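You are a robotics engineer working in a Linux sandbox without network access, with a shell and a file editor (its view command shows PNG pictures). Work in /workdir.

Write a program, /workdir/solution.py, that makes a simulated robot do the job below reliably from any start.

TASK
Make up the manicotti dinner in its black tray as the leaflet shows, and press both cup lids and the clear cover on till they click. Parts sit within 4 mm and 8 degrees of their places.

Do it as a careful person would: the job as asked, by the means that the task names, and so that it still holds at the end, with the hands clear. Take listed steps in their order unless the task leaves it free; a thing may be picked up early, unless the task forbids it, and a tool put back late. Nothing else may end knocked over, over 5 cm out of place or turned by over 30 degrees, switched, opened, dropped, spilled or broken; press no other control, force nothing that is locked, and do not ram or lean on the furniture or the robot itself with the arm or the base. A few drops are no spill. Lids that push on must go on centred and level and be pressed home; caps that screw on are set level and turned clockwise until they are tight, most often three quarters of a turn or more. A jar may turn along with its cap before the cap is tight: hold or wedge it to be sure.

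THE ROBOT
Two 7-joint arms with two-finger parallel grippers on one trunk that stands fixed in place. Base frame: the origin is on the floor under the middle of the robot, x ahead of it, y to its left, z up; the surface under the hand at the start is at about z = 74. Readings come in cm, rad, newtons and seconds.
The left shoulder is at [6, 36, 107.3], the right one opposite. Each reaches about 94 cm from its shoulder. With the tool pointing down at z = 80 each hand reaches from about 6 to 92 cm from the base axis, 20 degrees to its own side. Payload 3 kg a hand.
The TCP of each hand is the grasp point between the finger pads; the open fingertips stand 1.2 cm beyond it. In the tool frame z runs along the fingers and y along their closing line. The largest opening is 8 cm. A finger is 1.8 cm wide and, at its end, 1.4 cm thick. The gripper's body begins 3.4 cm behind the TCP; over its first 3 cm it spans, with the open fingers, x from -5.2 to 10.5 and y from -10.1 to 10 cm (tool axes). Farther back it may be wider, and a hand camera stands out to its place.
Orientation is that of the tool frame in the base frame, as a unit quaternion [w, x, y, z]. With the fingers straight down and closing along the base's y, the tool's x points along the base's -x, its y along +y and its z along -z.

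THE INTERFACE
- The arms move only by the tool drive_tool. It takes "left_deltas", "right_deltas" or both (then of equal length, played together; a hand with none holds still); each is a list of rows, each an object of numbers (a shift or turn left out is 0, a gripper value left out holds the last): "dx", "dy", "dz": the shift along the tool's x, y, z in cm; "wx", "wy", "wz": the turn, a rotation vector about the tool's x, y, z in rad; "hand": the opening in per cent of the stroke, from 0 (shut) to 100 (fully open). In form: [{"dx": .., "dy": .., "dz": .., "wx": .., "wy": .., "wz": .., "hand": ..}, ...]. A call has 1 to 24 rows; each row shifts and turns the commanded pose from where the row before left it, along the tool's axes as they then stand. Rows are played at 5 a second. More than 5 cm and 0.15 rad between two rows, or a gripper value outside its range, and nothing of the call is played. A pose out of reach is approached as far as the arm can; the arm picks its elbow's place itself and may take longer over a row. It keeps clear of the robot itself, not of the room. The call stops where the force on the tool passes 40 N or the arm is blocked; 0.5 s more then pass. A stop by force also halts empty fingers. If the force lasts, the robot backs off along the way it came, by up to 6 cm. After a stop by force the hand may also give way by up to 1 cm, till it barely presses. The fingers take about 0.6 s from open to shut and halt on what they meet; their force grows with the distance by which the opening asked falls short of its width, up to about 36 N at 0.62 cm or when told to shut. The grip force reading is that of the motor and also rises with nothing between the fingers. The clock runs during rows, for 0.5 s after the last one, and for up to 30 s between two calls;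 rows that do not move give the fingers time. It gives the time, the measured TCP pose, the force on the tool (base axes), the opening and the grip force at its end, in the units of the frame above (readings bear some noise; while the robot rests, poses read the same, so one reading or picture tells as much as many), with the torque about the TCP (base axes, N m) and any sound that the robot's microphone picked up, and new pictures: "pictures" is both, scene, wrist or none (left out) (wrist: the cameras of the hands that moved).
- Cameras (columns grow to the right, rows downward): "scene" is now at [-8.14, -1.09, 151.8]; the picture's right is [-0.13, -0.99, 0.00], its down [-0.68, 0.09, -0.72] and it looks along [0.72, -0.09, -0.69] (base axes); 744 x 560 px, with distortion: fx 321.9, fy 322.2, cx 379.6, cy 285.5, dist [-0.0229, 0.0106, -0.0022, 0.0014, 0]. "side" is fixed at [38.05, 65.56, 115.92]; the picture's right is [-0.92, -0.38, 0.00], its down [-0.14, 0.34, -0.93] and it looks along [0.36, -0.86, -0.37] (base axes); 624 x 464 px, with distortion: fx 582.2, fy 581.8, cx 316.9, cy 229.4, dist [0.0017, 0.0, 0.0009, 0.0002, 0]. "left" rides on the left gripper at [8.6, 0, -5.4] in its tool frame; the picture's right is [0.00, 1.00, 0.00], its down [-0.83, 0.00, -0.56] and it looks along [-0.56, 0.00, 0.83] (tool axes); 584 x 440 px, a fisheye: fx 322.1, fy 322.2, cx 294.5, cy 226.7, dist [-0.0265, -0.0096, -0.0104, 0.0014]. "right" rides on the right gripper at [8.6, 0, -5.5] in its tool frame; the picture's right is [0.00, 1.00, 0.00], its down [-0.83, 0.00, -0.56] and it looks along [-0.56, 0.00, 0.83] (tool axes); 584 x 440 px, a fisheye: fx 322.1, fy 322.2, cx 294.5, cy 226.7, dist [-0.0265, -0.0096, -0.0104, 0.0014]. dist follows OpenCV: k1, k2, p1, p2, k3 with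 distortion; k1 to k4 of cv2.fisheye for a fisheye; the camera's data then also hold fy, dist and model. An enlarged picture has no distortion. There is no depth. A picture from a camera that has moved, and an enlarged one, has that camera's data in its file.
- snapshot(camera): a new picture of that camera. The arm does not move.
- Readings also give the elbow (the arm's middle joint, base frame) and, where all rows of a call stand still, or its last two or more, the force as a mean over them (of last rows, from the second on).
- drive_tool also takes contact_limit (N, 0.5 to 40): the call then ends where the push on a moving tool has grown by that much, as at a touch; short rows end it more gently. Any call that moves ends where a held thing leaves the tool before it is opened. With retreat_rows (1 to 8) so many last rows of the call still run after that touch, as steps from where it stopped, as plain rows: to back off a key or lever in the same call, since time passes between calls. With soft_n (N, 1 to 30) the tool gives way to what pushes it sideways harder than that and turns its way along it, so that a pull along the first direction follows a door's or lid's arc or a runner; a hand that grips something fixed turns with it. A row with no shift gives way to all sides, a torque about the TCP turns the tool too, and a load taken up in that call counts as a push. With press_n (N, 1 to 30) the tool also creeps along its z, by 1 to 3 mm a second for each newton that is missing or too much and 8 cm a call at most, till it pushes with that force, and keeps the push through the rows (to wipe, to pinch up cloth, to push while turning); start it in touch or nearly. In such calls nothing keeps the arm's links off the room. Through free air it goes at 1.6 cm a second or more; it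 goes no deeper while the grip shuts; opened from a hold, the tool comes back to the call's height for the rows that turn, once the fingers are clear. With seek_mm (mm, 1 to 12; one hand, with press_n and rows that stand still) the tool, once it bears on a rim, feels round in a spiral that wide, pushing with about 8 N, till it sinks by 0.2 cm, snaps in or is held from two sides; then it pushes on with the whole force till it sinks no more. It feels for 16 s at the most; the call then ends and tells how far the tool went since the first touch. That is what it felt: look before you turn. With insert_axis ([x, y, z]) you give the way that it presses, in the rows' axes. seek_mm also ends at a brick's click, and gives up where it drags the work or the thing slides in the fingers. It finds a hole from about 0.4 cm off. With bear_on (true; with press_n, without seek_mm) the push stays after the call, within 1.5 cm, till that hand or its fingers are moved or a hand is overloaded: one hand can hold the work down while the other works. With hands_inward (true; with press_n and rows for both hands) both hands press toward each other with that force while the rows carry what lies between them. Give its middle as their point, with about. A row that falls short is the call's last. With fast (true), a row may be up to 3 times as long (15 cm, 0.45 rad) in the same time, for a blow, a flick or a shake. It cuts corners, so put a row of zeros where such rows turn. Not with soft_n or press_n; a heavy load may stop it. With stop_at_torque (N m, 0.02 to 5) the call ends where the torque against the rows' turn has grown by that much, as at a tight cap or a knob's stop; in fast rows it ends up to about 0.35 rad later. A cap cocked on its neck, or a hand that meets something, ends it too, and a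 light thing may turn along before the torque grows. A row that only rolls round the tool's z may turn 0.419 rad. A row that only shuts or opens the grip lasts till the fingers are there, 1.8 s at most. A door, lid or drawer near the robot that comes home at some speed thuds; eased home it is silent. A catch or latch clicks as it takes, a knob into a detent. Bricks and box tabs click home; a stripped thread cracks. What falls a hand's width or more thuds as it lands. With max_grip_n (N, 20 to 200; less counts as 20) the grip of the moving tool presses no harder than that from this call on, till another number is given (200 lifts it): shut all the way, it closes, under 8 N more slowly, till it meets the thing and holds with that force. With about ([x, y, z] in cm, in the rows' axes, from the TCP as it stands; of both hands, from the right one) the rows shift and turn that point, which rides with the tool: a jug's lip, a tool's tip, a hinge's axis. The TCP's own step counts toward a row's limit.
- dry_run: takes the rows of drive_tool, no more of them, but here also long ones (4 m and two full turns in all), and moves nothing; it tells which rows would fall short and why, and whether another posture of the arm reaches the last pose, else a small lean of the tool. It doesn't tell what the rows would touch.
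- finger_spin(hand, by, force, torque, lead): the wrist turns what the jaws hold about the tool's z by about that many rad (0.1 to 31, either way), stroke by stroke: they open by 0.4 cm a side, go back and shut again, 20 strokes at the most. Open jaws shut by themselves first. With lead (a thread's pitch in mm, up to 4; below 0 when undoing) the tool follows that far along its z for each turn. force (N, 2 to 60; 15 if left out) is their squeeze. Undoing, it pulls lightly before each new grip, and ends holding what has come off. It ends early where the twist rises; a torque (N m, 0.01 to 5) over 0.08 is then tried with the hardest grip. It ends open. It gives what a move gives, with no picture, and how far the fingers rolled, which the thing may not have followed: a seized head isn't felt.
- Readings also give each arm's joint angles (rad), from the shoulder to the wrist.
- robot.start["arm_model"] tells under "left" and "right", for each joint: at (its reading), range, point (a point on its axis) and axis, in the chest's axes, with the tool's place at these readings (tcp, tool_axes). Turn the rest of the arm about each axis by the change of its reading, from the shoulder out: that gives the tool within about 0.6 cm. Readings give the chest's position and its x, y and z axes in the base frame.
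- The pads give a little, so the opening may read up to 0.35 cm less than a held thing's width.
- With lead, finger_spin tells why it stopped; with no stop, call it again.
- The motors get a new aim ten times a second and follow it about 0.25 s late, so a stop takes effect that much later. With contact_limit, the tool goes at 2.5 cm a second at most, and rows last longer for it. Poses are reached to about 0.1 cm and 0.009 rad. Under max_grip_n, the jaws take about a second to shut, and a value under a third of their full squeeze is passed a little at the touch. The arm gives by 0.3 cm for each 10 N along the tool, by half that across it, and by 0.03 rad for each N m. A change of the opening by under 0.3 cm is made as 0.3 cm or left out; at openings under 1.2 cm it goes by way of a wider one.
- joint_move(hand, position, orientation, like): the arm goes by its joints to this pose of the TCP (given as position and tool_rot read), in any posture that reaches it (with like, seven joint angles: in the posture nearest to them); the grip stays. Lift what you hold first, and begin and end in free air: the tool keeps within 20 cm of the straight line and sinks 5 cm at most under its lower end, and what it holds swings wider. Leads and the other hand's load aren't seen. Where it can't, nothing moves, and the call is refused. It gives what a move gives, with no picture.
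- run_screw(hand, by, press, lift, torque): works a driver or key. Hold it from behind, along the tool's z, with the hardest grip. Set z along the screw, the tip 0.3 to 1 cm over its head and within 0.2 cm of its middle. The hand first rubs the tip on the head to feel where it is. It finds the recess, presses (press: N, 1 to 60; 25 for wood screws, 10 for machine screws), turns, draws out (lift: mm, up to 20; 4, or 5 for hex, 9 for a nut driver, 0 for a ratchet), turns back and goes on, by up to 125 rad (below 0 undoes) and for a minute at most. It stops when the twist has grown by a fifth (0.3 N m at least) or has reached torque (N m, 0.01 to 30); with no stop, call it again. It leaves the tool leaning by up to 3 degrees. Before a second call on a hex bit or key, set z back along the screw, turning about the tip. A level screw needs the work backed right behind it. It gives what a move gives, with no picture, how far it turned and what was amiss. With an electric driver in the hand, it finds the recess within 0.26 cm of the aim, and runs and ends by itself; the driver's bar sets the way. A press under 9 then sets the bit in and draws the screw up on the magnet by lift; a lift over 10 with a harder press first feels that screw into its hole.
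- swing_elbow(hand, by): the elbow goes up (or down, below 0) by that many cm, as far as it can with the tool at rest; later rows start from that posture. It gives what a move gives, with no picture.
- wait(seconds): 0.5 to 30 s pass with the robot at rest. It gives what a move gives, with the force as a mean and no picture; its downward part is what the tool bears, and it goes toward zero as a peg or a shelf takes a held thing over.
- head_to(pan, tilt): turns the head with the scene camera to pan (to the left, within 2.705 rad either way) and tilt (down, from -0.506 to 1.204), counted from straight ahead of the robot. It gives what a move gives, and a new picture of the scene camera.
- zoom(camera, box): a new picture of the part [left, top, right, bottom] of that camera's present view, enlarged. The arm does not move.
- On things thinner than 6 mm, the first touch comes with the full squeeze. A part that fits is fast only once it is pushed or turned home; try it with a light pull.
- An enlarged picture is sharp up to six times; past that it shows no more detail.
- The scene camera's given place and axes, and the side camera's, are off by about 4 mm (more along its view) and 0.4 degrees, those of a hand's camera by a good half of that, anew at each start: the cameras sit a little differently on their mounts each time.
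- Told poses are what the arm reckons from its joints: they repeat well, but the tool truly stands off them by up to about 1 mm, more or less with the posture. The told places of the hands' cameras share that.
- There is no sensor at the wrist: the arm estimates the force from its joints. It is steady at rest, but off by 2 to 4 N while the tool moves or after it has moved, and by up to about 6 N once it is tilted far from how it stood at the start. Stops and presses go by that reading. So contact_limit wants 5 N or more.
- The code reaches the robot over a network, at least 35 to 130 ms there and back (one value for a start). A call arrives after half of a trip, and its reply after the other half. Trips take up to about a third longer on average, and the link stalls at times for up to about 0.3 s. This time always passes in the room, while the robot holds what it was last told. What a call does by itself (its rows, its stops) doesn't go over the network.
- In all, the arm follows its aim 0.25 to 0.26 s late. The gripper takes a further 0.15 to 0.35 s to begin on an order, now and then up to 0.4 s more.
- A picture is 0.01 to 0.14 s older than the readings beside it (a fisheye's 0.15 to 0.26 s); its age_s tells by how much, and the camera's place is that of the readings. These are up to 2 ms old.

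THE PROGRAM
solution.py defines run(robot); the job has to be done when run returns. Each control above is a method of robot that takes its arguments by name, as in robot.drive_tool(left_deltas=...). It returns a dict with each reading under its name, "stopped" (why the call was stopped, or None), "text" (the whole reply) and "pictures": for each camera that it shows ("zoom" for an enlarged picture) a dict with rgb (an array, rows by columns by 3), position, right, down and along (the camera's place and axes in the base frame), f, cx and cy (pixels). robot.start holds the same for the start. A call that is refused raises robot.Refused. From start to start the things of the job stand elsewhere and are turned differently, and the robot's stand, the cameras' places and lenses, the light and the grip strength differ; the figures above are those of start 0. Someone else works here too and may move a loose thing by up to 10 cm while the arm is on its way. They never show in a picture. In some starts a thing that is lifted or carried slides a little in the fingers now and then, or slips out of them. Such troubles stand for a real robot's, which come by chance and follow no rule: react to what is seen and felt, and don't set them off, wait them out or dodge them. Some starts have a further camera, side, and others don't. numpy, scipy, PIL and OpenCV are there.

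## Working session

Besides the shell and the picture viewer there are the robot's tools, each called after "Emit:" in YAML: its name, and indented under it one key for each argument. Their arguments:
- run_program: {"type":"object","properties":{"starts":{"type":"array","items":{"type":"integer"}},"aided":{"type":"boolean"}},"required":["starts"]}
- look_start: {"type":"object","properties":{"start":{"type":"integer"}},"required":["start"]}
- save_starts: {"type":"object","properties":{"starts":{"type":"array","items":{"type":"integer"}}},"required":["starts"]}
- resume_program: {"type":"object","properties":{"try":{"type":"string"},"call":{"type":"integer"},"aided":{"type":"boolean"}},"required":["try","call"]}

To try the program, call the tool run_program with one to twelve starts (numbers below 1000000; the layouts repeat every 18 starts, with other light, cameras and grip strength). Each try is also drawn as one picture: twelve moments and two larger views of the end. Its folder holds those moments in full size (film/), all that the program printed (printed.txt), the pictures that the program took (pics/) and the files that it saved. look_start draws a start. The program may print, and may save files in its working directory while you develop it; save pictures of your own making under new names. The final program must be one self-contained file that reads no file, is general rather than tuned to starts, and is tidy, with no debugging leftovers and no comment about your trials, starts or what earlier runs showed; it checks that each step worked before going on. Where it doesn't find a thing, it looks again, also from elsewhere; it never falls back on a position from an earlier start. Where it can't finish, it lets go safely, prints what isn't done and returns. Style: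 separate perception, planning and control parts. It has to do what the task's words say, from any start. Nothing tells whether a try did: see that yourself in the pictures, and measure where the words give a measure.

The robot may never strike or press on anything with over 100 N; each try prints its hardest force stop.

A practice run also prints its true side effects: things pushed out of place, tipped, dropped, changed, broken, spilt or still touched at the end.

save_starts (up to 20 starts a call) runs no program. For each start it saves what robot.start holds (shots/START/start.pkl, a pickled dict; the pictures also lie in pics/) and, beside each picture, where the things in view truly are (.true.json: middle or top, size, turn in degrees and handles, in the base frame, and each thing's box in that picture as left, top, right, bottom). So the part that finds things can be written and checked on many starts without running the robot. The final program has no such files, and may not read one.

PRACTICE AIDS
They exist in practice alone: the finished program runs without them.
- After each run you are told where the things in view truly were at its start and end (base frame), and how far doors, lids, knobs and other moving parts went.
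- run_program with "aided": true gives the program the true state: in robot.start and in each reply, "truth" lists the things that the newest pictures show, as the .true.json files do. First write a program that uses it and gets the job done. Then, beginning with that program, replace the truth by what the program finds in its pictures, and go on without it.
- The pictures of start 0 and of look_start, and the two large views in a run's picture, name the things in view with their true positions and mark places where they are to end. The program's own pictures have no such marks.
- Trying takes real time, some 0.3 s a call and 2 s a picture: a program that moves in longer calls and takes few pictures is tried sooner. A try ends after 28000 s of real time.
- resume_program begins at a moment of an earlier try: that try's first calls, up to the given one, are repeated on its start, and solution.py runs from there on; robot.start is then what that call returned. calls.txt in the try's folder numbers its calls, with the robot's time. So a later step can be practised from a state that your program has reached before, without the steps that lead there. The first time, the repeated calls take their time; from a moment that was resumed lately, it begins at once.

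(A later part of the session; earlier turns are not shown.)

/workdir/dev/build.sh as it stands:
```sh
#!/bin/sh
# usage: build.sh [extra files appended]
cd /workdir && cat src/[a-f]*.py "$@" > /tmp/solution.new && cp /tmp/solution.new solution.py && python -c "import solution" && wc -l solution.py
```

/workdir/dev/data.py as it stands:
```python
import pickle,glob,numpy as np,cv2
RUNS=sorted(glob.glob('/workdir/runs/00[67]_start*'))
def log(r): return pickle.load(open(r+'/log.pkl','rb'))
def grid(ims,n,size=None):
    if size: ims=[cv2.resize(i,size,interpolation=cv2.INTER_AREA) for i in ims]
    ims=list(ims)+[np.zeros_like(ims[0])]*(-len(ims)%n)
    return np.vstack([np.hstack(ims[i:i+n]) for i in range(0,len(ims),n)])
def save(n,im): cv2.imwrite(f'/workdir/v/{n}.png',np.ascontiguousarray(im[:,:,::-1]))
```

```bash
cd /workdir && cat src/a_geometry.py src/b_things.py; cat /tmp/c7.py
```

```text
"""Make up the manicotti dinner in its tray and press the lids and the cover on.

Lengths are in cm and poses in the robot's base frame unless a name says otherwise.
The file has five parts: geometry, the things of the job, perception, planning and control.
"""
import copy
import itertools
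from dataclasses import dataclass
from functools import cached_property

import cv2
import numpy as np
from scipy.sparse.csgraph import dijkstra
from scipy.spatial import ConvexHull, cKDTree
from scipy.spatial.transform import Rotation

# ======================================================================================
# Geometry
# ======================================================================================

X, Y, Z = np.eye(3)


def unit(v):
    return v / np.maximum(np.linalg.norm(v, axis=-1, keepdims=True), 1e-12)


def turn(axis, degrees):
    return Rotation.from_rotvec(np.radians(degrees) * axis).as_matrix()


def swing(start, end):
    """The shortest turn that brings one direction to another."""
    return turn(unit(np.cross(start, end)), angle_between(start, end))


def angle_between(a, b):
    return np.degrees(np.arccos(np.clip(a @ b, -1, 1)))


def ramp(value, zero, one):
    return np.clip((value - zero) / (one - zero), 0, 1)


class Pose:
    """A rigid frame: its origin p and its axes as the columns of R."""

    def __init__(self, p=(0, 0, 0), R=np.eye(3)):
        self.p = np.array(p, float)
        self.R = np.array(R, float)

    def __matmul__(self, other):
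        return Pose(self.apply(other.p), self.R @ other.R)

    def inverse(self):
        return Pose(-self.p @ self.R, self.R.T)

    def apply(self, points):
        return points @ self.R.T + self.p

    def shifted(self, by):
        return Pose(self.p + by, self.R)

    def nudged(self, change, axes=np.eye(3)):
        """Shifted by change[:3] and turned about its origin by change[3:], both along axes."""
        spin = Rotation.from_rotvec(axes @ change[3:]).as_matrix()
        return Pose(self.p + axes @ change[:3], spin @ self.R)

    def toward(self, other, share):
        """The pose that share of the way to another."""
        spin = Rotation.from_matrix(other.R @ self.R.T).as_rotvec()
        return self.nudged(share * np.append(other.p - self.p, spin))

    def gap(self, other):
        """The distance and the angle, in degrees, to another pose."""
        return np.linalg.norm(other.p - self.p), np.degrees(Rotation.from_matrix(other.R @ self.R.T).magnitude())

    @property
    def yaw(self):
        return np.degrees(np.arctan2(self.R[1, 0], self.R[0, 0]))


def circle(radius, count):
    angles = np.linspace(0, 2 * np.pi, count, endpoint=False)
    return radius * np.stack([np.cos(angles), np.sin(angles), np.zeros(count)], 1)


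def lathe(profile, count=48):
    """Points on a body turned about z from (height, radius) pairs."""
    return np.vstack([circle(radius, count) + height * Z for height, radius in profile])


def lattice(low, high, step):
    """Points that fill a box, its faces included."""
    axes = [np.linspace(a, b, int(np.ceil((b - a) / step)) + 1) for a, b in zip(low, high)]
    return np.stack(np.meshgrid(*axes, indexing="ij"), -1).reshape(-1, len(axes))


def slab(half, corner, *heights):
    """Points round a rectangle with rounded corners, at each of the heights."""
    arc = circle(corner, 16) @ turn(Z, 11.25).T
    return np.vstack([arc + np.sign(arc) * [half[0] - corner, half[1] - corner, 0] + z * Z for z in heights])


def rectangle(half_x, half_y, step, corner):
    """Points along the sides of a level rectangle, short of its corners, and their normals."""
    points, normals = [], []
    for normal, reach, span in ((X, half_x, half_y), (Y, half_y, half_x)):
        along = lattice([corner - span], [span - corner], step) * np.cross(Z, normal)
        for side in (normal, -normal):
            points.append(along + reach * side)
            normals.append(np.tile(side, (len(along), 1)))
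    return np.vstack(points), np.vstack(normals)


# ======================================================================================
# The things of the job and the robot
# ======================================================================================

TABLE_Z = 74.0
WORK_MIDDLE, WORK_HALF = np.array([74.0, -12.0, TABLE_Z]), np.array([24.0, 56.0])
BOARD_HALF, BOARD_THICKNESS = (16.0, 11.0), 1.2
BOARD_BODY = slab(BOARD_HALF, 0.3, 0, BOARD_THICKNESS)

# The tray's frame: origin on the table under its middle, x to its back, y to its left.
TRAY_HALF = (9.0, 13.75)
TRAY_WALL, TRAY_FLOOR, TRAY_DECK, TRAY_RIM = 0.25, 0.4, 1.2, 2.6
HOLDER_HALF, HOLDER_TOP = (10.6, 15.4), 0.9
TRAY_BODY = slab(TRAY_HALF, 0.5, HOLDER_TOP, TRAY_RIM)
SLOT_HALF, BALL_POCKET, CUP_POCKET = (5.125, 1.35), 1.56, 2.25
SLOTS = [np.array([2.6, 10.25 - 4.6 * i, 0]) for i in range(4)]
BALL_POCKETS = [np.array([-5.4, 9.45 - 6.1 * i, 0]) for i in range(3)]
CUP_POCKETS = [np.array([4.1, -9.45, 0]), np.array([-4.1, -9.45, 0])]
LEAFLET_ZONE = lattice([0, -22, 0], [10, 40, 0], 0.9) @ np.array([X + 1.2 * Z, Y, Z]) + 17.5 * X

# The cover's frame: origin in the middle of its lower edge, x along it toward the label.
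COVER_HALF, COVER_FLANGE, COVER_BAND = (14.24, 9.45), 0.92, 0.73
DOME_HALF, DOME_TOP = (13.0, 8.23), 3.62
LABEL = lattice([7.5, -7.7, DOME_TOP], [12.3, -3.5, DOME_TOP], 0.1)
HANDLE_TOP = 5.16
HANDLE = slab((3.56, 0.935), 0.35, 3.46, HANDLE_TOP)
SHELL = np.vstack([slab(COVER_HALF, 0.9, 0, COVER_FLANGE), slab(DOME_HALF, 0.7, DOME_TOP)])

# The other parts have their origin in their middle, z up and, if they are long, x along them.
ROLL_RADIUS, FILLING_RADIUS = 1.395, 1.145
SAUCE_RADIUS, SAUCE_TOP, CUP_TOP = 2.55, 1.6, 1.8
CUP_ON_SIDE = (81, 105)     # degrees that a cup leans on its wall, and from which it drops on its wall
ALONG_X = turn(Y, 90).T


def leans_all_round(*angles):
    return tuple(turn(axis, angle) for angle in angles for axis in circle(1, 6 if angle < 30 else 10))


@dataclass(frozen=True, eq=False)
class Form:
    """The shape of a part and the way to hold it."""

    skin: np.ndarray        # points that span its convex surface
    body: np.ndarray        # points all over it, to keep clear of
    foot: float             # height of its origin over what it rests on
    width: float            # between the pads
    level_within: float     # a measured tilt below this many degrees is taken for none
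    sure_fit: float         # with less of its outline found, it may lie otherwise than it seems
    leans: tuple            # turns by which it may lean when it has fallen on something
    heights: tuple          # of the TCP over its origin in a grip, the safest first
    shifts: tuple = (0,)    # of the TCP from its middle toward the hand's camera
    spins: tuple = tuple(range(0, 360, 15))     # turns about the upright that leave it the same to the hand
    shut_to: float = 0.0    # the opening asked in a grip; a thin wall is only flexed a little
    squeeze: float = 200    # the most that the grip may press, in newtons

    @cached_property
    def faces(self):
        return ConvexHull(self.skin).equations

    def overlap(self, pose, points):
        """How deep the deepest of the points lies inside a part at that pose."""
        local = pose.inverse().apply(points)
        local = local[(np.abs(local) < np.abs(self.skin).max(0)).all(1)]
        return np.max(-(local @ self.faces[:, :3].T + self.faces[:, 3]).max(1), initial=0.0)


ROLL = Form(skin=lathe([(-5, ROLL_RADIUS), (5, ROLL_RADIUS)]) @ ALONG_X,
            body=lathe([(x, 1.35) for x in np.linspace(-5, 5, 17)], 20) @ ALONG_X,
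            foot=1.35, width=2.7, level_within=2.2, sure_fit=0.68, leans=(turn(Y, 14), turn(Y, -14)),
            heights=(0.8, 1.3, 1.7), shifts=(0, 1.5, 2.5, 3.2, 3.6), spins=(0, 180))
BALL = Form(skin=lathe([(1.67 * np.sin(a), 1.76 * np.cos(a)) for a in np.linspace(-1.5, 1.5, 21)], 40),
            body=lathe([(1.7 * np.sin(a), 1.85 * np.cos(a)) for a in np.linspace(-1.5, 1.5, 11)], 20),
            foot=1.7, width=3.6, level_within=180, sure_fit=0.55, leans=(), heights=(0.45, 1.05, 1.5))
CUP = Form(skin=lathe([(-1.8, 2.01), (1.8, 2.57)]),
           body=lathe([(-1.8, 2.05), (-0.6, 2.25), (0.6, 2.42), (1.8, 2.6), (1.8, 1.8), (1.8, 0.9)], 28),
           foot=1.8, width=5.1, level_within=4.5, sure_fit=0.6, leans=(*leans_all_round(22, 55, 90, 135), turn(X, 180)),
           heights=(1.8,), shut_to=4.7, squeeze=20)
DISC = Form(skin=lathe([(-0.46, 2.91), (0.47, 2.91)]),
            body=lathe([(-0.5, 2.9), (0.5, 2.9), (0.5, 2.0), (0.5, 1.0)], 32),
            foot=0.5, width=5.75, level_within=4.0, sure_fit=0.86, leans=leans_all_round(22, 50), heights=(0.92,))
DOME = Form(skin=SHELL,
            body=np.vstack([rectangle(*COVER_HALF, 0.7, 0)[0] + z * Z for z in (0, COVER_FLANGE)]
                           + [lattice([-13, -8.2, DOME_TOP], [13, 8.2, DOME_TOP], 0.8),
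                              lattice([-3.5, -0.9, 5.3], [3.5, 0.9, 5.3], 0.6)]),
            foot=0.0, width=1.8, level_within=0.9, sure_fit=0.72,
            leans=(turn(X, 13), turn(X, -13), turn(Y, 8), turn(Y, -8)),
            heights=(5.2,), shifts=(0, 1, 2), spins=(0, 180))


@dataclass(frozen=True, eq=False)
class Kind:
    """A kind of part and how it looks."""

    name: str
    form: Form
    count: int
    tone: tuple           # weights of log red, green and blue that set it off from its surroundings
    colour: tuple = ()    # middle and half range of its hue; ramps of its saturation and brightness

    def shade(self, fallen):
        """Its colour; a fallen cup shows its wall, which is paler than its sauce."""
        hue, (grey, vivid), bright = self.colour
        return (hue, (0.55 * grey, 0.55 * vivid), bright) if fallen and self.form is CUP else self.colour


CHEESE = Kind("cheese manicotti", ROLL, 2, (0.7, 0.5, -1), ((44, 18), (0.08, 0.25), (50, 110)))
SPINACH = Kind("spinach manicotti", ROLL, 2, (0.3, 0.7, -1), ((74, 24), (0.2, 0.45), (6, 16)))
MEATBALL = Kind("meatball", BALL, 3, (1.3, -1, -0.3), ((12, 16), (0.15, 0.4), (6, 16)))
MARINARA = Kind("marinara cup", CUP, 1, (1.3, 0.3, -1), ((24, 11), (0.35, 0.55), (50, 110)))
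PESTO = Kind("pesto cup", CUP, 1, (0.5, 0.9, -1), ((74, 24), (0.3, 0.55), (10, 30)))
LID = Kind("cup lid", DISC, 2, (1, -0.7, -0.3), ((0, 8), (0.4, 0.6), (40, 90)))
COVER = Kind("clear cover", DOME, 1, (0.8, 0.7, 0.3))
KINDS = (COVER, LID, MARINARA, PESTO, SPINACH, CHEESE, MEATBALL)


@dataclass(eq=False)
class Part:
    kind: Kind
    pose: Pose

    @property
    def form(self):
        return self.kind.form


@dataclass(eq=False)
class Seat:
    """A place of the leaflet: what goes there, its pose in the tray's frame, what is in it."""

    name: str
    kind: Kind
    local: Pose
    clicks: bool = False
    under: object = None  # the seat that this one lies on
    part: Part = None


def leaflet_seats():
    """The leaflet's places in the order of its steps."""
    def in_pocket(name, kind, middle):
        return Seat(name, kind, Pose(middle + (TRAY_FLOOR + kind.form.foot) * Z))

    rolls = [in_pocket(f"slot {i + 1}", (CHEESE, SPINACH)[i % 2], SLOTS[i]) for i in (3, 2, 1, 0)]
    balls = [in_pocket(f"round pocket {i + 1}", MEATBALL, BALL_POCKETS[i]) for i in (2, 1, 0)]
    cups = [in_pocket("back cup pocket", MARINARA, CUP_POCKETS[0]),
            in_pocket("front cup pocket", PESTO, CUP_POCKETS[1])]
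    lids = [Seat(f"top of the {cup.kind.name}", LID, cup.local.shifted(1.75 * Z), True, cup) for cup in cups]
    return rolls + balls + cups + lids + [Seat("tray's rim", COVER, Pose(2.05 * Z, turn(Z, -90)), True)]


SIDES = {"left": 1, "right": -1}
SHOULDER = {side: np.array([6.0, 36.0 * sign, 107.3]) for side, sign in SIDES.items()}
ARM_LENGTH, WRIST_OFFSET, WRIST_TO_TCP = 71.94, 8.8, 20.7
DOWN = np.diag([-1.0, 1.0, -1.0])
FULL_OPENING = 8.0

# A finger in the tool frame: z, and how far its two sides stand out from the pad's face.
FINGER = [(1.2, 0.0, 1.4), (-0.1, 0.0, 1.4), (-1.6, 0.9, 3.1), (-3.4, 1.0, 3.5)]
FINGER_HALF_WIDTH = 0.9
PALM_Z = -3.4
HAND_BOXES = np.array([[[-3.3, -10.2, -14], [3.3, 10.2, PALM_Z]],
                       [[-5.2, -5.0, -14], [0.0, 5.0, PALM_Z - 1]],
                       [[0.0, -2.6, -14], [10.2, 2.6, -4.6]]])

HAND_UNDERSIDE = np.vstack([lattice(low * [1, 1, 0] + high[2] * Z, high, 1.2) for low, high in HAND_BOXES])


def hand_points(opening):
    """Points on the underside of the hand and of its fingers at that opening, in the tool's frame."""
    fingers = [[x, side * (opening / 2 + y), z] for side in (1, -1) for z, near, far in FINGER
               for y in (near, far) for x in (-FINGER_HALF_WIDTH, FINGER_HALF_WIDTH)]
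    return np.vstack([fingers, HAND_UNDERSIDE])
exec(open('/workdir/dev/lib2.py').read())
ims=[]
for r in ('033_start23','033_start28','033_start36','033_start43'):
    L=log('/workdir/runs/'+r)
    e=[e for e in L if sum(s is not None for *_,s in e['parts'])==7][0]
    W=world(e); im=np.zeros((560,360,3),np.uint8); px=lambda p:(int((p[0]-52)*9),int((30-p[1])*9))
    for p in W.obstacles(): cv2.circle(im,px(p),1,(int(min(255,60+40*(p[2]-74))),)*3,-1)
    for seat in W.seats[7:9]:
      part=W.loose(seat.kind)[0]
      while seat.part is None:
        m=plan_move(W,part,seat,PARKED); held=m.pick.tool.inverse()@part.pose; body=held.apply(CUP.body); t0=time.time()
        P=low_route(m.side,m.pick.tool,m.place.tool.shifted(HOVER*Z),np.vstack([body,hand_points(5)]),Relief(W.obstacles(without=part)),1.3,W.tray.p[0]-9-LANE)
        print(r,part.kind.name,m.side,m.seat.name,len(P),'%.1fs'%(time.time()-t0),'min reach %.1f'%min(spare_reach(m.side,p) for p in P),' '.join('%.1f'%((p@held).p[2]-75.8) for p in P[::2]))
        for p in P: cv2.circle(im,px(p.p),2,(255,120,0) if part.kind is MARINARA else (0,255,0),-1)
        part.pose=W.seat_pose(m.seat)
        if m.seat is seat: seat.part=part
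    ims.append(im)
cv2.imwrite('/tmp/c1.png',np.hstack(ims)[...,::-1])
```

```bash
cd /workdir && cat src/d_world.py; cat dev/hooks.py dev/cupdrops.py
```

```text
FALLEN_RISE = 2.4               # about how high over the table a part lies that has fallen on the tray
TIPPED = 28                     # a cup or lid that leans by more degrees has to be stood up first
ROUGH_FIT, FAIR_FIT = 0.2, 0.45  # shares of an outline found: enough to go on from, enough to believe
NEARBY, FAR_OFF = 3.0, 11.0     # how far from its last place a part is looked for
LOOKALIKES = ({SPINACH, PESTO}, {MARINARA, MEATBALL}, {MARINARA, CHEESE}, {LID, MEATBALL})


def model_of(kind, floor=0.0, fallen=False):
    return CoverModel() if kind is COVER else PartModel(kind, floor, fallen)


def yaws(step, near=0.0, within=90):
    return [turn(Z, near + i * step) for i in range(-(within // step), within // step + 1)]


def postures(form, fallen, near=0.0, within=90):
    """The turns in which to look for a part; a long one within so many degrees of the yaw near."""
    level = yaws({ROLL: 9, DOME: 5}[form], near, within) if form in (ROLL, DOME) else [np.eye(3)]
    return level + [R @ lean for R in level for lean in form.leans if fallen]


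def tilt_of(form, pose):
    """By how many degrees a part leans."""
    if form is ROLL:
        return abs(90 - angle_between(pose.R[:, 0], Z))
    return 0.0 if form is BALL else angle_between(pose.R[:, 2], Z)


def tidied(form, pose):
    """The same pose with the turns that the part's shape doesn't show taken out."""
    if form is BALL:
        return Pose(pose.p)
    if form is ROLL:
        along = pose.R[:, 0] * (1 if pose.R[0, 0] >= 0 else -1)
        side = unit(np.cross(Z, along))
        return Pose(pose.p, np.stack([along, side, np.cross(along, side)], 1))
    return pose if form is DOME else Pose(pose.p, swing(Z, pose.R[:, 2]))


def has_colour(view, kind, pose):
    """Whether a part at that pose shows its kind's colour, and more of it than of other kinds of its form."""
    if not kind.colour:
        return True
    fallen = tilt_of(kind.form, pose) > TIPPED
    pixels = view.project(PartModel(kind, fallen=fallen).probes(pose, view.eye)[0])
    clear = sample(view.clear, pixels)
    shares = {other: (sample(view.colour(other.shade(fallen)), pixels) * clear).sum() / max(clear.sum(), 10)
              for other in KINDS if other.form is kind.form}
    return shares[kind] > 0.2 and shares[kind] == max(shares.values())


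def with_label_ahead(views, pose):
    """The cover's pose, turned round if need be so that the printed label is where it belongs."""
    def print_contrast(candidate):
        contrasts = [0.0]
        for view in views:
            pixels = view.project(candidate.apply(LABEL))
            if sample(view.clear, pixels).min() > 0.5:
                contrasts.append(sample(view.tone((0.33, 0.33, 0.33)), pixels).std())
        return max(contrasts)

    return max((pose, pose @ Pose(R=turn(Z, 180))), key=print_contrast)


class World:
    """What is known of the table: the tray, the board, the leaflet, the parts and their seats."""

    def __init__(self):
        self.tray = self.tray_home = self.board = None
        self.parts = []
        self.seats = leaflet_seats()
        self.in_vain = []       # where the part that is sought now was thought to be, and wasn't

    # ---- where things are ----

    def over_tray(self, point, margin=0.0):
        return (np.abs(self.tray.inverse().apply(point)[..., :2]) < np.add(TRAY_HALF, margin)).all(-1)

    def over_board(self, point, margin=0.0):
        if self.board is None:
            return np.zeros(np.shape(point)[:-1], bool)
        return (np.abs(self.board.inverse().apply(point)[..., :2]) < np.add(BOARD_HALF, margin)).all(-1)

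    def seat_pose(self, seat):
        return self.tray @ seat.local

    def seat_near(self, form, point, within=0.8):
        """The seat for that form which lies under the point, if there is one."""
        for seat in self.seats:
            ready = seat.under is None or seat.under.part is not None
            if seat.kind.form is form and ready and np.linalg.norm((self.seat_pose(seat).p - point)[:2]) < within:
                return seat
        return None

    def rest_height(self, form, point):
        """The height of the origin of such a part when it rests there."""
        seat = self.seat_near(form, point)
        if seat is not None:
            return self.seat_pose(seat).p[2]
        if self.over_tray(point):
            return self.tray.p[2] + TRAY_DECK + form.foot
        return TABLE_Z + BOARD_THICKNESS * self.over_board(point) + form.foot

    def resting_points(self, form, eye, point):
        """Where on the line of sight through the point such a part would be at rest, the likeliest first."""
        ray = (point - eye) / (point - eye)[2]
        heights = [self.seat_pose(seat).p[2] for seat in self.seats if seat.kind.form is form][:1]
        heights += [TABLE_Z + form.foot + thickness for thickness in (BOARD_THICKNESS, 0)]
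        points = [point + ray * (height - point[2]) for height in heights]
        return [there + ray * (self.rest_height(form, there) - there[2]) for there in points
                if abs(self.rest_height(form, there) - there[2]) < 0.3]

    def is_sunk(self, form, pose):
        """Whether a part at that pose would reach into what lies under it."""
        points = pose.apply(form.skin)
        floor = TABLE_Z + BOARD_THICKNESS * self.over_board(points, -0.5) + TRAY_FLOOR * self.over_tray(points)
        return (points[:, 2] < floor - 0.25).any()

    def is_possible(self, part):
        """Whether the part, as measured, keeps out of what lies under it and of the seated parts."""
        seated = [seat.part for seat in self.seats if seat.part is not None and part.kind is not COVER]
        return not (self.is_sunk(part.form, part.pose.shifted(0.5 * Z))
                    or any(part.form.overlap(part.pose, other.pose.apply(other.form.body)) > 0.7 for other in seated))

    def lies_flat(self, part):
        """Whether a part rests level on the table, on the board, on the tray's deck or in a seat."""
        return (tilt_of(part.form, part.pose) < 0.5
                and abs(part.pose.p[2] - self.rest_height(part.form, part.pose.p)) < 0.25)

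    def loose(self, kind):
        seated = [seat.part for seat in self.seats]
        return [part for part in self.parts if part.kind is kind and part not in seated]

    def is_free(self, part, pose, margin):
        """Whether the part would keep that far from all other parts at that pose."""
        others = [other.pose.apply(other.form.body) for other in self.parts if other is not part]
        return not others or cKDTree(np.vstack(others)).query(pose.apply(part.form.body))[0].min() > margin

    def is_in(self, part, seat):
        """Whether the part lies well in that seat."""
        goal = self.seat_pose(seat)
        off = part.pose.p - goal.p
        askew = angle_between(part.pose.R[:, 0], goal.R[:, 0]) if part.form in (ROLL, DOME) else 0
        return (np.linalg.norm(off[:2]) < 0.36 and abs(off[2]) < 0.25 and askew < 3.5
                and tilt_of(part.form, part.pose) < part.form.level_within)

    def obstacles(self, without=None):
        """Points on everything that is known to stand on the table, but for one part."""
        if self.tray is None:
            return np.zeros((0, 3))
        walls = [rectangle(*np.subtract(TRAY_HALF, inset), 0.3, 0)[0] + TRAY_RIM * Z for inset in (0, TRAY_WALL)]
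        deck = lattice([*np.negative(TRAY_HALF), TRAY_DECK], [*TRAY_HALF, TRAY_DECK], 0.6)
        holder = [rectangle(*np.subtract(HOLDER_HALF, inset), 0.6, 0)[0] + HOLDER_TOP * Z for inset in (0, 0.8)]
        points = [self.tray.apply(np.vstack([*walls, deck, *holder, LEAFLET_ZONE]))]
        if self.board is not None:
            top = lattice([*np.negative(BOARD_HALF), BOARD_THICKNESS], [*BOARD_HALF, BOARD_THICKNESS], 0.6)
            points.append(self.board.apply(top))
        return np.vstack(points + [part.pose.apply(part.form.body) for part in self.parts if part is not without])

    # ---- from afar ----

    def find_tray(self, overview, views):
        """Look for the tray all over the overview and fit it in the other views. Tells if it was found."""
        fits = [fit(TRAY, views, pose @ Pose(R=turn(Z, spin)), [1, 1, 0.3, 1e-4, 1e-4, 0.05], FAR_REACHES)
                for _, pose in search(overview, TRAY, WORK_MIDDLE, WORK_HALF, yaws(6))[:3]
                for spin in (0, 180)]
        pose, quality = max(fits, key=lambda result: result[1], default=(None, 0))
        if quality > 0.6:
            self.tray = self.tray_home = Pose([*pose.p[:2], TABLE_Z], turn(Z, pose.yaw))
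        return quality > 0.6

    def find_board(self, overview):
        for _, pose in search(overview, BOARD, WORK_MIDDLE, WORK_HALF, yaws(5))[:1]:
            self.board = fit(BOARD, [overview], pose, [1, 1, 0.02, 1e-4, 1e-4, 0.05], FAR_REACHES)[0]

    def find_loose_parts(self, looks):
        """Replace the parts that aren't seated by those seen in looks: (view, middle, half size)."""
        self.parts = [seat.part for seat in self.seats if seat.part is not None]
        for (ways, least), kind in itertools.product((([False], 0.5), ([False, True], 0.0)), KINDS):
            found = [entry for fallen in ways if self.lacks(kind) for entry in self.sightings(looks, kind, fallen)]
            for merit, pose, eye, fallen in sorted(found, key=lambda entry: -entry[0]):
                if merit > least and self.lacks(kind) and not self.is_taken(kind, pose, eye, fallen):
                    pose = with_label_ahead([look[0] for look in looks], pose) if kind is COVER else pose
                    self.parts.append(Part(kind, tidied(kind.form, pose)))

    def lacks(self, kind):
        return sum(part.kind is kind for part in self.parts) < kind.count

    def sightings(self, looks, kind, fallen):
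        """Where the looks show such a part, upright or fallen, as (merit, pose, camera's place, fallen)."""
        rise = FALLEN_RISE if fallen else 0 if kind in (LID, COVER) else BOARD_THICKNESS
        model, height = model_of(kind, fallen=fallen), TABLE_Z + kind.form.foot + rise
        matches = [(score ** 0.5 * self.credit(kind, pose, view.eye), pose, view) for view, middle, half in looks
                   for score, pose in search(view, model, np.append(middle, height), half,
                                             postures(kind.form, fallen))[:12]
                   if score > 0.25 and not self.is_taken(kind, pose, view.eye, fallen)]
        found = []
        for score, pose, view in sorted(matches, key=lambda match: -match[0])[:12]:
            pose, quality = self.refine_far(view, kind, pose, fallen)
            if quality > (ROUGH_FIT if fallen else FAIR_FIT) and has_colour(view, kind, pose):
                found.append((score * quality * (0.75 if fallen else 1), pose, view.eye, fallen))
        return found

    def credit(self, kind, pose, eye):
        """Less than 1 for a match on a part of a like colour, or at a place that was searched in vain."""
        in_vain = sum(np.linalg.norm(np.cross(unit(point - eye), pose.p - eye)) < NEARBY for point in self.in_vain)
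        return 0.4 ** (in_vain + self.is_taken(kind, pose, eye, False))

    def is_taken(self, kind, pose, eye, fallen, but=None):
        """Whether a known part explains a match at that pose; a fallen part may lie on one of another kind."""
        for part in self.parts:
            if part is not but and (part.kind is kind or {part.kind, kind} in LOOKALIKES and not fallen):
                rays = unit(part.pose.apply(part.form.body * 0.6) - eye)
                if np.linalg.norm(np.cross(rays, pose.p - eye), axis=1).min() < 0.7:
                    return True
        return False

    def refine_far(self, view, kind, pose, fallen):
        """Fit a match seen from afar; if it is upright, on whatever it must be resting."""
        yaw = 0.15 if kind.form in (ROLL, DOME) else 1e-4
        if fallen:
            return fit(model_of(kind), [view], pose, [0.8, 0.8, 0.8, 0.12, 0.12, yaw], FAR_REACHES, pose.R)
        pose, quality = fit(model_of(kind), [view], pose, [1, 1, 0.02, 1e-4, 1e-4, yaw], FAR_REACHES[1:])
        points = self.resting_points(kind.form, view.eye, pose.p)
        return (Pose(points[0], pose.R) if points else pose), quality

    # ---- from close by ----

    def in_front(self, view, part):
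        """The view without the parts that stand between its camera and this one."""
        distance = np.linalg.norm(part.pose.p - view.eye)
        return view.behind([other.pose.apply(other.form.skin) for other in self.parts
                            if other is not part and other.kind is not COVER
                            and np.linalg.norm(other.pose.p - view.eye) < distance])

    def see_tray(self, view, held=None):
        """Measure the tray afresh; the parts in it go along."""
        bodies = [part.pose.apply(part.form.skin) for part in self.parts]
        tray, quality = fit(TRAY, [view.behind(bodies)], self.tray_home,
                            [0.1, 0.1, 0.08, 0.003, 0.003, 0.004], (0.5, 0.3, 0.2, 0.12))
        if quality > 0.45:
            change = tray @ self.tray.inverse()
            for part in self.parts:
                if part is not held and self.over_tray(part.pose.p):
                    part.pose = change @ part.pose
            self.tray = tray
        return quality > 0.45

    def measure(self, views, kind, guess):
        """Fit a part that lies near guess: at rest on its support if the views agree, else freely."""
        form, eye = kind.form, views[0].eye
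        model = model_of(kind, self.tray.p[2] + TRAY_DECK + 0.1 if self.over_tray(guess.p) else 0)
        yaw = 0.2 if form in (ROLL, DOME) else 1e-4
        lean = {BALL: 1e-4, DOME: 0.05}.get(form, 0.12) * len(views)
        free, free_quality = fit(model, views, guess, [1, 1, 0.8, lean, lean, yaw], NEAR_REACHES, guess.R)
        free = tidied(form, free)
        point = min(self.resting_points(form, eye, free.p), key=lambda p: abs(p[2] - free.p[2]), default=None)
        if point is not None:
            low = free.p[2] - point[2] < (0.9 if form is BALL else 0.55) / len(views) ** 0.5
            sunk = len(views) == 1 and self.is_sunk(form, free)
            if low and (tilt_of(form, free) < form.level_within or sunk):
                level, quality = fit(model, views, Pose(point, turn(Z, free.yaw)),
                                     [1, 1, 0.05, 0.002, 0.002, yaw], NEAR_REACHES[1:])
                if quality > 0.45:
                    return tidied(form, level), (quality + free_quality) / 2
        return free, free_quality

    def guesses(self, view, part, within, fallen):
        """Poses up to that far from the part's at which the view may show it, upright or fallen on something."""
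        point = part.pose.p
        heights = TABLE_Z + part.form.foot + FALLEN_RISE * np.arange(0.25, 2, 0.5) if fallen else point[2:]
        turns = postures(part.form, fallen, part.pose.yaw, 90 if within > NEARBY else 20)
        model = model_of(part.kind, fallen=fallen)
        return [pose for height in heights if within
                for score, pose in search(view, model, np.append(point[:2], height), within, turns)[:4]
                if score > 0.2]

    def take_best_fit(self, views, part, guesses, least=FAIR_FIT):
        """Give the part the pose that fits best from these guesses. Tells how well it fits; 0 if none does."""
        kind, fallen, fits = part.kind, len(views) > 1, []

        def believable(pose):
            return not all(self.is_taken(kind, pose, view.eye, fallen, part) for view in views)

        for guess in filter(believable, guesses):
            pose, quality = self.measure(views, kind, guess)
            if quality > least and believable(pose) and any(has_colour(view, kind, pose) for view in views):
                fits.append((quality - 0.015 * np.linalg.norm(pose.p - part.pose.p), quality, pose))
        _, quality, pose = max(fits, key=lambda result: result[0], default=(0, 0, part.pose))
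        turned_round = kind is COVER and pose.R[:, 0] @ part.pose.R[:, 0] < 0
        part.pose = pose @ Pose(R=turn(Z, 180)) if turned_round else pose
        return quality

    def see_part(self, view, part, within):
        """Measure a part afresh, looking up to that far from where it was. Tells how well it was seen."""
        view = self.in_front(view, part)
        return self.take_best_fit([view], part, [part.pose] + self.guesses(view, part, within, False))

    def study(self, views, part):
        """Measure a part that may lie any way, in views from several sides. Tells how well it was seen."""
        views = [self.in_front(view, part) for view in views]
        guesses = [pose for fallen in (False, True) for pose in self.guesses(views[-1], part, FAR_OFF, fallen)]
        quality = self.take_best_fit(views, part, [part.pose] + guesses, ROUGH_FIT)
        for _ in range(1 if quality > FAIR_FIT else 2):
            turns = postures(part.form, True, part.pose.yaw, 0)
            self.take_best_fit(views, part, [part.pose] + [Pose(part.pose.p, R) for R in turns], ROUGH_FIT)
        quality = self.take_best_fit(views, part, [part.pose])
        return quality if self.is_possible(part) else 0

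    def confirm(self, view, seat):
        """Whether the view shows the seat's part in it."""
        part, pose = seat.part, self.seat_pose(seat)
        part.pose = pose
        seen = self.see_part(view, part, 0) and np.linalg.norm((part.pose.p - pose.p)[:2]) < 0.6
        part.pose = pose
        return seen

    def see_neighbours(self, view, part):
        """Measure the loose parts near this one afresh, as far as the view shows them well."""
        for other in self.parts:
            near = np.linalg.norm(other.pose.p - part.pose.p) < 10
            if other is not part and near and other in self.loose(other.kind) and other.kind is not COVER:
                if sample(view.clear, view.project(other.pose.apply(other.form.skin))).mean() > 0.8:
                    self.see_part(view, other, 0)


def measure_held(view, kind, tool, expected):
    """The pose of a held part in the tool's frame, where it may have slid or tipped between the pads."""
    form, model, guess = kind.form, model_of(kind), tool @ expected
    yaw = 0.015 if form in (ROLL, DOME) else 1e-4
    tip = 1e-4 if form is BALL else 0.1
    starts = [(0, 0), (0.6, 0)] + ([] if form is BALL else [(0.2, 0.1), (0.2, -0.1)])
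    fits = []
    for sunk, tipped in starts:
        start = tool @ Pose(sunk * Z, turn(Y, np.degrees(tipped))) @ expected
        fits.append(fit(model, [view], start, [0.35, 0.12, 0.4, tip / 10, tip, yaw], NEAR_REACHES, tool.R))
    pose, quality = max(fits, key=lambda result: result[1] - 0.1 * np.linalg.norm(result[0].p - guess.p))
    tipped = abs(np.degrees(Rotation.from_matrix(pose.R @ guess.R.T).as_rotvec() @ tool.R[:, 1]))
    if form is not BALL and tipped < 0.7 * form.level_within:
        pose, quality = fit(model, [view], Pose(pose.p, guess.R), [0.2, 0.12, 0.2, 0.003, 0.004, yaw],
                            NEAR_REACHES[1:], tool.R)
    return tool.inverse() @ pose, quality


# ---- development hooks ----
import pickle, time, builtins, traceback
np.set_printoptions(precision=2, suppress=True, linewidth=200)
KN={'frozen cheese manicotti':CHEESE,'frozen spinach manicotti':SPINACH,'frozen meatball':MEATBALL,'marinara portion cup':MARINARA,'pesto portion cup':PESTO,'portion cup lid':LID,'dome cover':COVER}
DEV=dict(truth=[],log=[],n=0,t=0,tag='',cook=None)
def note(*a):
    with open('out.txt','a') as f: f.write('[%d %.0fs] '%(DEV['n'],DEV['t'])+' '.join(map(str,a))+'\n')
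def print(*a): builtins.print(*a); note('PRINT',*a)
def tpose(t): return Pose(np.subtract(t['centre'],[0,0,2.6*('cover' in t['name'])]),turn(Z,t['yaw']+(90 if 'manicotti' in t['name'] else 0)))
def err(kind,pose):
    c=[t for t in DEV['truth'] if KN.get(t['name']) is kind]
    if not c: return ''
    t=min(c,key=lambda t:np.linalg.norm(tpose(t).p-pose.p)); P=tpose(t); e=pose.p-P.p
    return 'ERR %s yaw %.1f tilt %.1f/%s %s'%(e,(pose.yaw-P.yaw+90)%180-90 if kind.form in(ROLL,DOME) else 0,tilt_of(kind.form,pose),t['tilt'] if kind.form is not BALL else 0,'BIG' if np.linalg.norm(e)>0.35 else '')
class Spy:
    def __init__(s,robot): s.r=robot; s.start=robot.start; s.Refused=robot.Refused
    def __getattr__(s,name):
        def call(**kw):
            r=getattr(s.r,name)(**kw); DEV['n']+=1; DEV['t']=r.get('time_s',DEV['t'])
            if r.get('pictures') and 'truth' in r: DEV['truth']=r['truth']
            extra=[l for l in r['text'].split('\n') if not l.startswith(('time_s','left_','right_','left joints','right joints','chest','head','stopped in row')) and 'stops so far' not in l]
            if name in('drive_tool','wait') and (r['stopped'] or extra):
                h='left' if 'left_deltas' in kw else 'right'
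                note('  ',name,{k:v for k,v in kw.items() if 'deltas' not in k},r[h+'_position'],r[h+'_wrist_force'],(r['stopped'] or '')[:90],[e[:140] for e in extra])
            return r
        return call
def keep(view,**k):
    c=DEV['cook']; w=c.world
    DEV['log'].append(dict(tag=DEV['tag'],n=DEV['n'],pic=view.picture,truth=DEV['truth'],tray=w.tray and (w.tray.p,w.tray.R),home=w.tray and (w.tray_home.p,w.tray_home.R),board=w.board and (w.board.p,w.board.R),
        parts=[(p.kind.name,p.pose.p,p.pose.R,next((i for i,s in enumerate(w.seats) if s.part is p),None)) for p in w.parts],calls=[],**k))
def wrap(owner,name,after=None,before=None):
    f=getattr(owner,name) if owner else globals()[name]
    def g(*a,**k):
        b=before(*a,**k) if before else None
        r=f(*a,**k)
        if after: after(r,b,*a,**k)
        return r
    setattr(owner,name,g) if owner else globals().__setitem__(name,g)
def tagger(t):
    def b(*a,**k): DEV['tag']=t
    return b
wrap(None,'plan_drag',lambda r,b,w,p:note('DRAG',p.kind.name,p.pose.p,r and (r.side,r.tool.p,r.by)))
for n in ('look_all_round','set_up','survey','inspect','close_in','line_up','check'): wrap(Cook,n,before=tagger(n))
wrap(Arm,'look',lambda v,b,arm:keep(v,hand=arm.side,tool=(arm.pose.p,arm.pose.R),opening=arm.opening,mount=arm.mount))
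wrap(Head,'overview',lambda v,b,h:keep(v,hand=None,mount=h.mount))
wrap(Head,'close_ups',lambda L,b,h,o:[keep(l[0],hand=None,mount=h.mount,region=l[1:]) for l in L])
wrap(None,'calibrate',lambda r,b,*a:note('calibrate',r[0].p,'%.2f'%r[0].yaw,r[1][:3],np.degrees(r[1][3:]),'q%.2f'%r[2]))
wrap(World,'find_loose_parts',lambda r,b,w,l:[note('  loose',p.kind.name,p.pose.p,err(p.kind,p.pose)) for p in w.parts if p in w.loose(p.kind)])
def _sp(r,b,w,v,part,within):
    DEV['log'][-1]['calls'].append(('see_part',w.parts.index(part),within,(b.p,b.R),r,(part.pose.p,part.pose.R)))
    e=err(part.kind,part.pose)
    if within or 'BIG' in e or not r: note('  see',DEV['tag'],len(DEV['log'])-1,part.kind.name,within,'%.2f'%r,part.pose.p,'%.0f'%part.pose.yaw,'moved',part.pose.p-b.p,e)
wrap(World,'see_part',_sp,lambda w,v,part,within:part.pose)
def _st(r,b,w,views,part):
    DEV['log'][-1]['calls'].append(('study',w.parts.index(part),len(views),(b.p,b.R),r,(part.pose.p,part.pose.R)))
    note('  STUDY',len(DEV['log'])-1,part.kind.name,'q%.2f'%r,part.pose.p,'axis',part.pose.R[:,2],'moved',part.pose.p-b.p,err(part.kind,part.pose))
wrap(World,'study',_st,lambda w,v,part:part.pose)
wrap(World,'see_tray',lambda r,b,w,*a:note('  tray',r,w.tray.p-w.tray_home.p,'%.2f'%(w.tray.yaw-w.tray_home.yaw)))
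def _mh(r,b,v,kind,tool,ex):
    DEV['log'][-1]['calls'].append(('held',kind.name,(ex.p,ex.R),(r[0].p,r[0].R),r[1]))
    note('  held',len(DEV['log'])-1,r[0].p-ex.p,'%.1f'%r[0].gap(ex)[1],'q%.2f'%r[1],err(kind,tool@r[0]))
wrap(None,'measure_held',_mh)
def _desc(g,side): T=Pose(R=g.tool.R@DOWN); return '%s yaw %.0f pitch %.0f room %.2f reach %.1f'%(g.tool.p,T.yaw,np.degrees(np.arcsin(T.R[2,0])),g.room,spare_reach(side,g.tool))
wrap(Cook,'pick',lambda r,b,c,arm,m:note('  gripped',arm.opening,arm.reply[arm.side+'_grasp_force'],arm.pose.p-m.pick.tool.p),lambda c,arm,m:note('MOVE',m.part.kind.name,m.side,'->',m.seat.name,'cost %.1f'%m.cost,'|',_desc(m.pick,m.side),'|',_desc(m.place,m.side)))
wrap(Cook,'line_up',lambda g,b,*a:DEV.__setitem__('goal',g))
wrap(Arm,'feel_toward',lambda r,b,arm,g:note('  felt',arm.pose.p-g.p,'%.2f'%arm.pose.gap(g)[1],arm.reply[arm.side+'_wrist_force']))
wrap(Cook,'check',lambda r,b,c,arm,m,seat:note('  checked',seat.part is not None,'off',m.part.pose.p-c.world.seat_pose(m.seat).p,'click',arm.clicked))
wrap(Cook,'__init__',lambda r,b,c,robot:DEV.__setitem__('cook',c))
_run=run
def run(robot):
    t0=time.process_time()
    try: _run(Spy(robot))
    except Exception: note(traceback.format_exc()); builtins.print(traceback.format_exc()[-600:])
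    note('cpu %.0f'%(time.process_time()-t0)); pickle.dump(DEV['log'],open('log.pkl','wb'))
# ---- practice: let parts fall on purpose ----
DROP=dict(armed=False,rng=None,done={})
def _arm_drop(c,arm,move,held):
    if DROP['rng'] is None: DROP['rng']=np.random.default_rng(int(arm.robot.start['pictures']['scene']['rgb'].sum())+SEED)
    k=id(move.seat) if False else move.part.kind.name
    if move.seat.name!='board' and DROP['done'].get(k,0)<3 and DROP['rng'].random()<ODDS.get(k,0):
        DROP['done'][k]=DROP['done'].get(k,0)+1; DROP['armed']=True
wrap(Cook,'carry',before=_arm_drop)
_drive=Arm.drive
def _dropping(arm,rows,end,**o):
    if DROP['armed']:
        DROP['armed']=False
        k=int(DROP['rng'].integers(min(7,len(rows)//2),min(len(rows),22)))
        rows=[dict(r) for r in rows[:k+3]]; rows[k]['hand']=100*min(arm.opening+0.7,8)/8; rows+=[{}]*(len(rows)<24)
        note('DROP at row',k)
    return _drive(arm,rows,end,**o)
Arm.drive=_dropping
SEED=2
ODDS={"marinara cup":0.8,"pesto cup":0.9}

_adv=Cook.advance
def _advance(c,seat):
    if seat.clicks: raise Unfinished('practice ends before the lids')
    return _adv(c,seat)
Cook.advance=_advance
```

```bash
cd /workdir && dev/build.sh && OPENBLAS_NUM_THREADS=1 timeout 300 python /tmp/c7.py; cat dev/lib2.py
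```

```text
1794 solution.py
033_start23 marinara cup right back cup pocket 57 0.0s min reach 1.8 2.5 2.5 4.3 6.1 6.1 6.1 6.1 6.1 4.2 2.5 1.8 1.6 2.3 2.3 2.3 2.3 2.3 1.6 1.6 3.2 3.9 3.9 3.9 3.9 3.2 2.5 2.5 2.5 2.6
033_start23 pesto cup right front cup pocket 43 0.0s min reach 2.2 2.5 2.5 2.5 2.5 2.5 2.5 1.9 1.7 2.3 2.3 2.3 2.3 2.3 2.3 1.7 3.4 3.9 3.9 3.9 3.9 3.9 2.6
033_start28 marinara cup right back cup pocket 57 0.0s min reach 2.0 2.5 3.7 3.7 5.3 6.1 5.4 3.4 3.0 3.7 3.9 3.9 2.5 1.3 1.3 1.3 1.3 2.3 2.3 2.3 3.5 3.9 3.9 3.9 3.9 3.2 2.5 2.5 2.5 2.6
033_start28 pesto cup right front cup pocket 40 0.0s min reach 7.1 2.5 2.5 2.5 2.5 2.5 2.5 1.3 1.3 1.3 1.3 1.8 2.3 2.3 2.5 3.9 3.9 3.9 3.9 3.9 3.4
033_start36 marinara cup right back cup pocket 56 0.0s min reach 2.6 2.5 3.7 3.7 3.7 2.5 2.5 2.5 2.5 2.5 2.5 2.5 1.3 1.3 1.3 1.6 2.3 2.3 2.3 2.3 3.9 3.9 3.9 3.9 3.9 2.5 2.5 2.5 2.5
033_start36 pesto cup right front cup pocket 42 0.0s min reach 8.6 2.5 2.5 2.5 2.5 2.5 2.5 1.3 1.3 1.3 1.3 2.3 2.3 2.3 2.3 2.6 3.9 3.9 3.9 3.9 3.9 3.3
033_start43 marinara cup right back cup pocket 59 0.0s min reach 2.5 2.5 2.5 2.5 2.5 2.5 2.5 2.5 2.5 2.5 2.5 2.5 1.3 1.3 1.3 1.3 2.2 2.3 2.3 2.3 2.3 3.4 3.9 3.9 3.9 3.9 3.1 2.5 2.5 2.5 2.6
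033_start43 pesto cup right front cup pocket 44 0.0s min reach 5.6 2.5 2.5 2.5 2.5 2.5 1.9 1.3 1.3 1.3 1.3 1.7 2.3 2.3 2.3 2.3 2.4 3.9 3.9 3.9 3.9 3.9 3.4
import sys,glob,time,pickle,os; sys.path.insert(0,'/workdir/dev')
from data import grid,save,log
for f in sorted(glob.glob('/workdir/src/[a-f]*.py')): exec(compile(open(f).read(),f,'exec'))
np.set_printoptions(precision=2,suppress=True,linewidth=170)
KN={'frozen cheese manicotti':CHEESE,'frozen spinach manicotti':SPINACH,'frozen meatball':MEATBALL,'marinara portion cup':MARINARA,'pesto portion cup':PESTO,'portion cup lid':LID,'dome cover':COVER}
BY={k.name:k for k in KINDS}
def runs(*pats): return sorted(r for p in pats for r in glob.glob(f'/workdir/runs/{p}') if os.path.exists(r+'/log.pkl'))
def tpose(t): return Pose(np.subtract(t['centre'],[0,0,2.6*('cover' in t['name'])]),turn(Z,t['yaw']+(90 if 'manicotti' in t['name'] else 0)))
def true(e,kind,p): return min((t for t in e['truth'] if KN.get(t['name']) is kind),key=lambda t:np.linalg.norm(tpose(t).p-p),default=None)
def tool(e): return Pose(*e['tool'])
def view(e): return (View(e['pic'],tool(e),e['opening']) if e['hand'] else View(e['pic'])).mounted(e['mount'])
def world(e):
    W=World(); W.tray=Pose(*e['tray']); W.tray_home=Pose(*e['home']); W.board=e['board'] and Pose(*e['board'])
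    for n,p,R,s in e['parts']:
        W.parts.append(Part(BY[n],Pose(p,R)))
        if s is not None: W.seats[s].part=W.parts[-1]
    return W
def draw(v,model,pose,reach=0.12,s=2,im=None,c=(255,0,255)):
    if im is None: im=cv2.resize(v.picture['rgb'],None,fx=s,fy=s,interpolation=cv2.INTER_CUBIC)
    pts=model.outline(pose,v.eye)[0]
    for u in (v.project(pts)+.5)*s-.5: cv2.circle(im,tuple(int(round(a)) for a in u),1,c,-1)
    if reach:
        for u in (find_edges(v,model,pose,reach)[1]+.5)*s-.5: cv2.circle(im,tuple(int(round(a)) for a in u),1,(0,255,255),-1)
    return im
def dots(im,v,pts,s,c):
    for u in (v.project(pts)+.5)*s-.5: cv2.circle(im,tuple(int(round(a)) for a in u),1,c,-1)
def crop(im,uv,s,r=170):
    im=cv2.copyMakeBorder(im,r,r,r,r,cv2.BORDER_CONSTANT); x,y=np.clip(np.int32(uv*s),0,[im.shape[1]-2*r,im.shape[0]-2*r]); return im[y:y+2*r,x:x+2*r]
```

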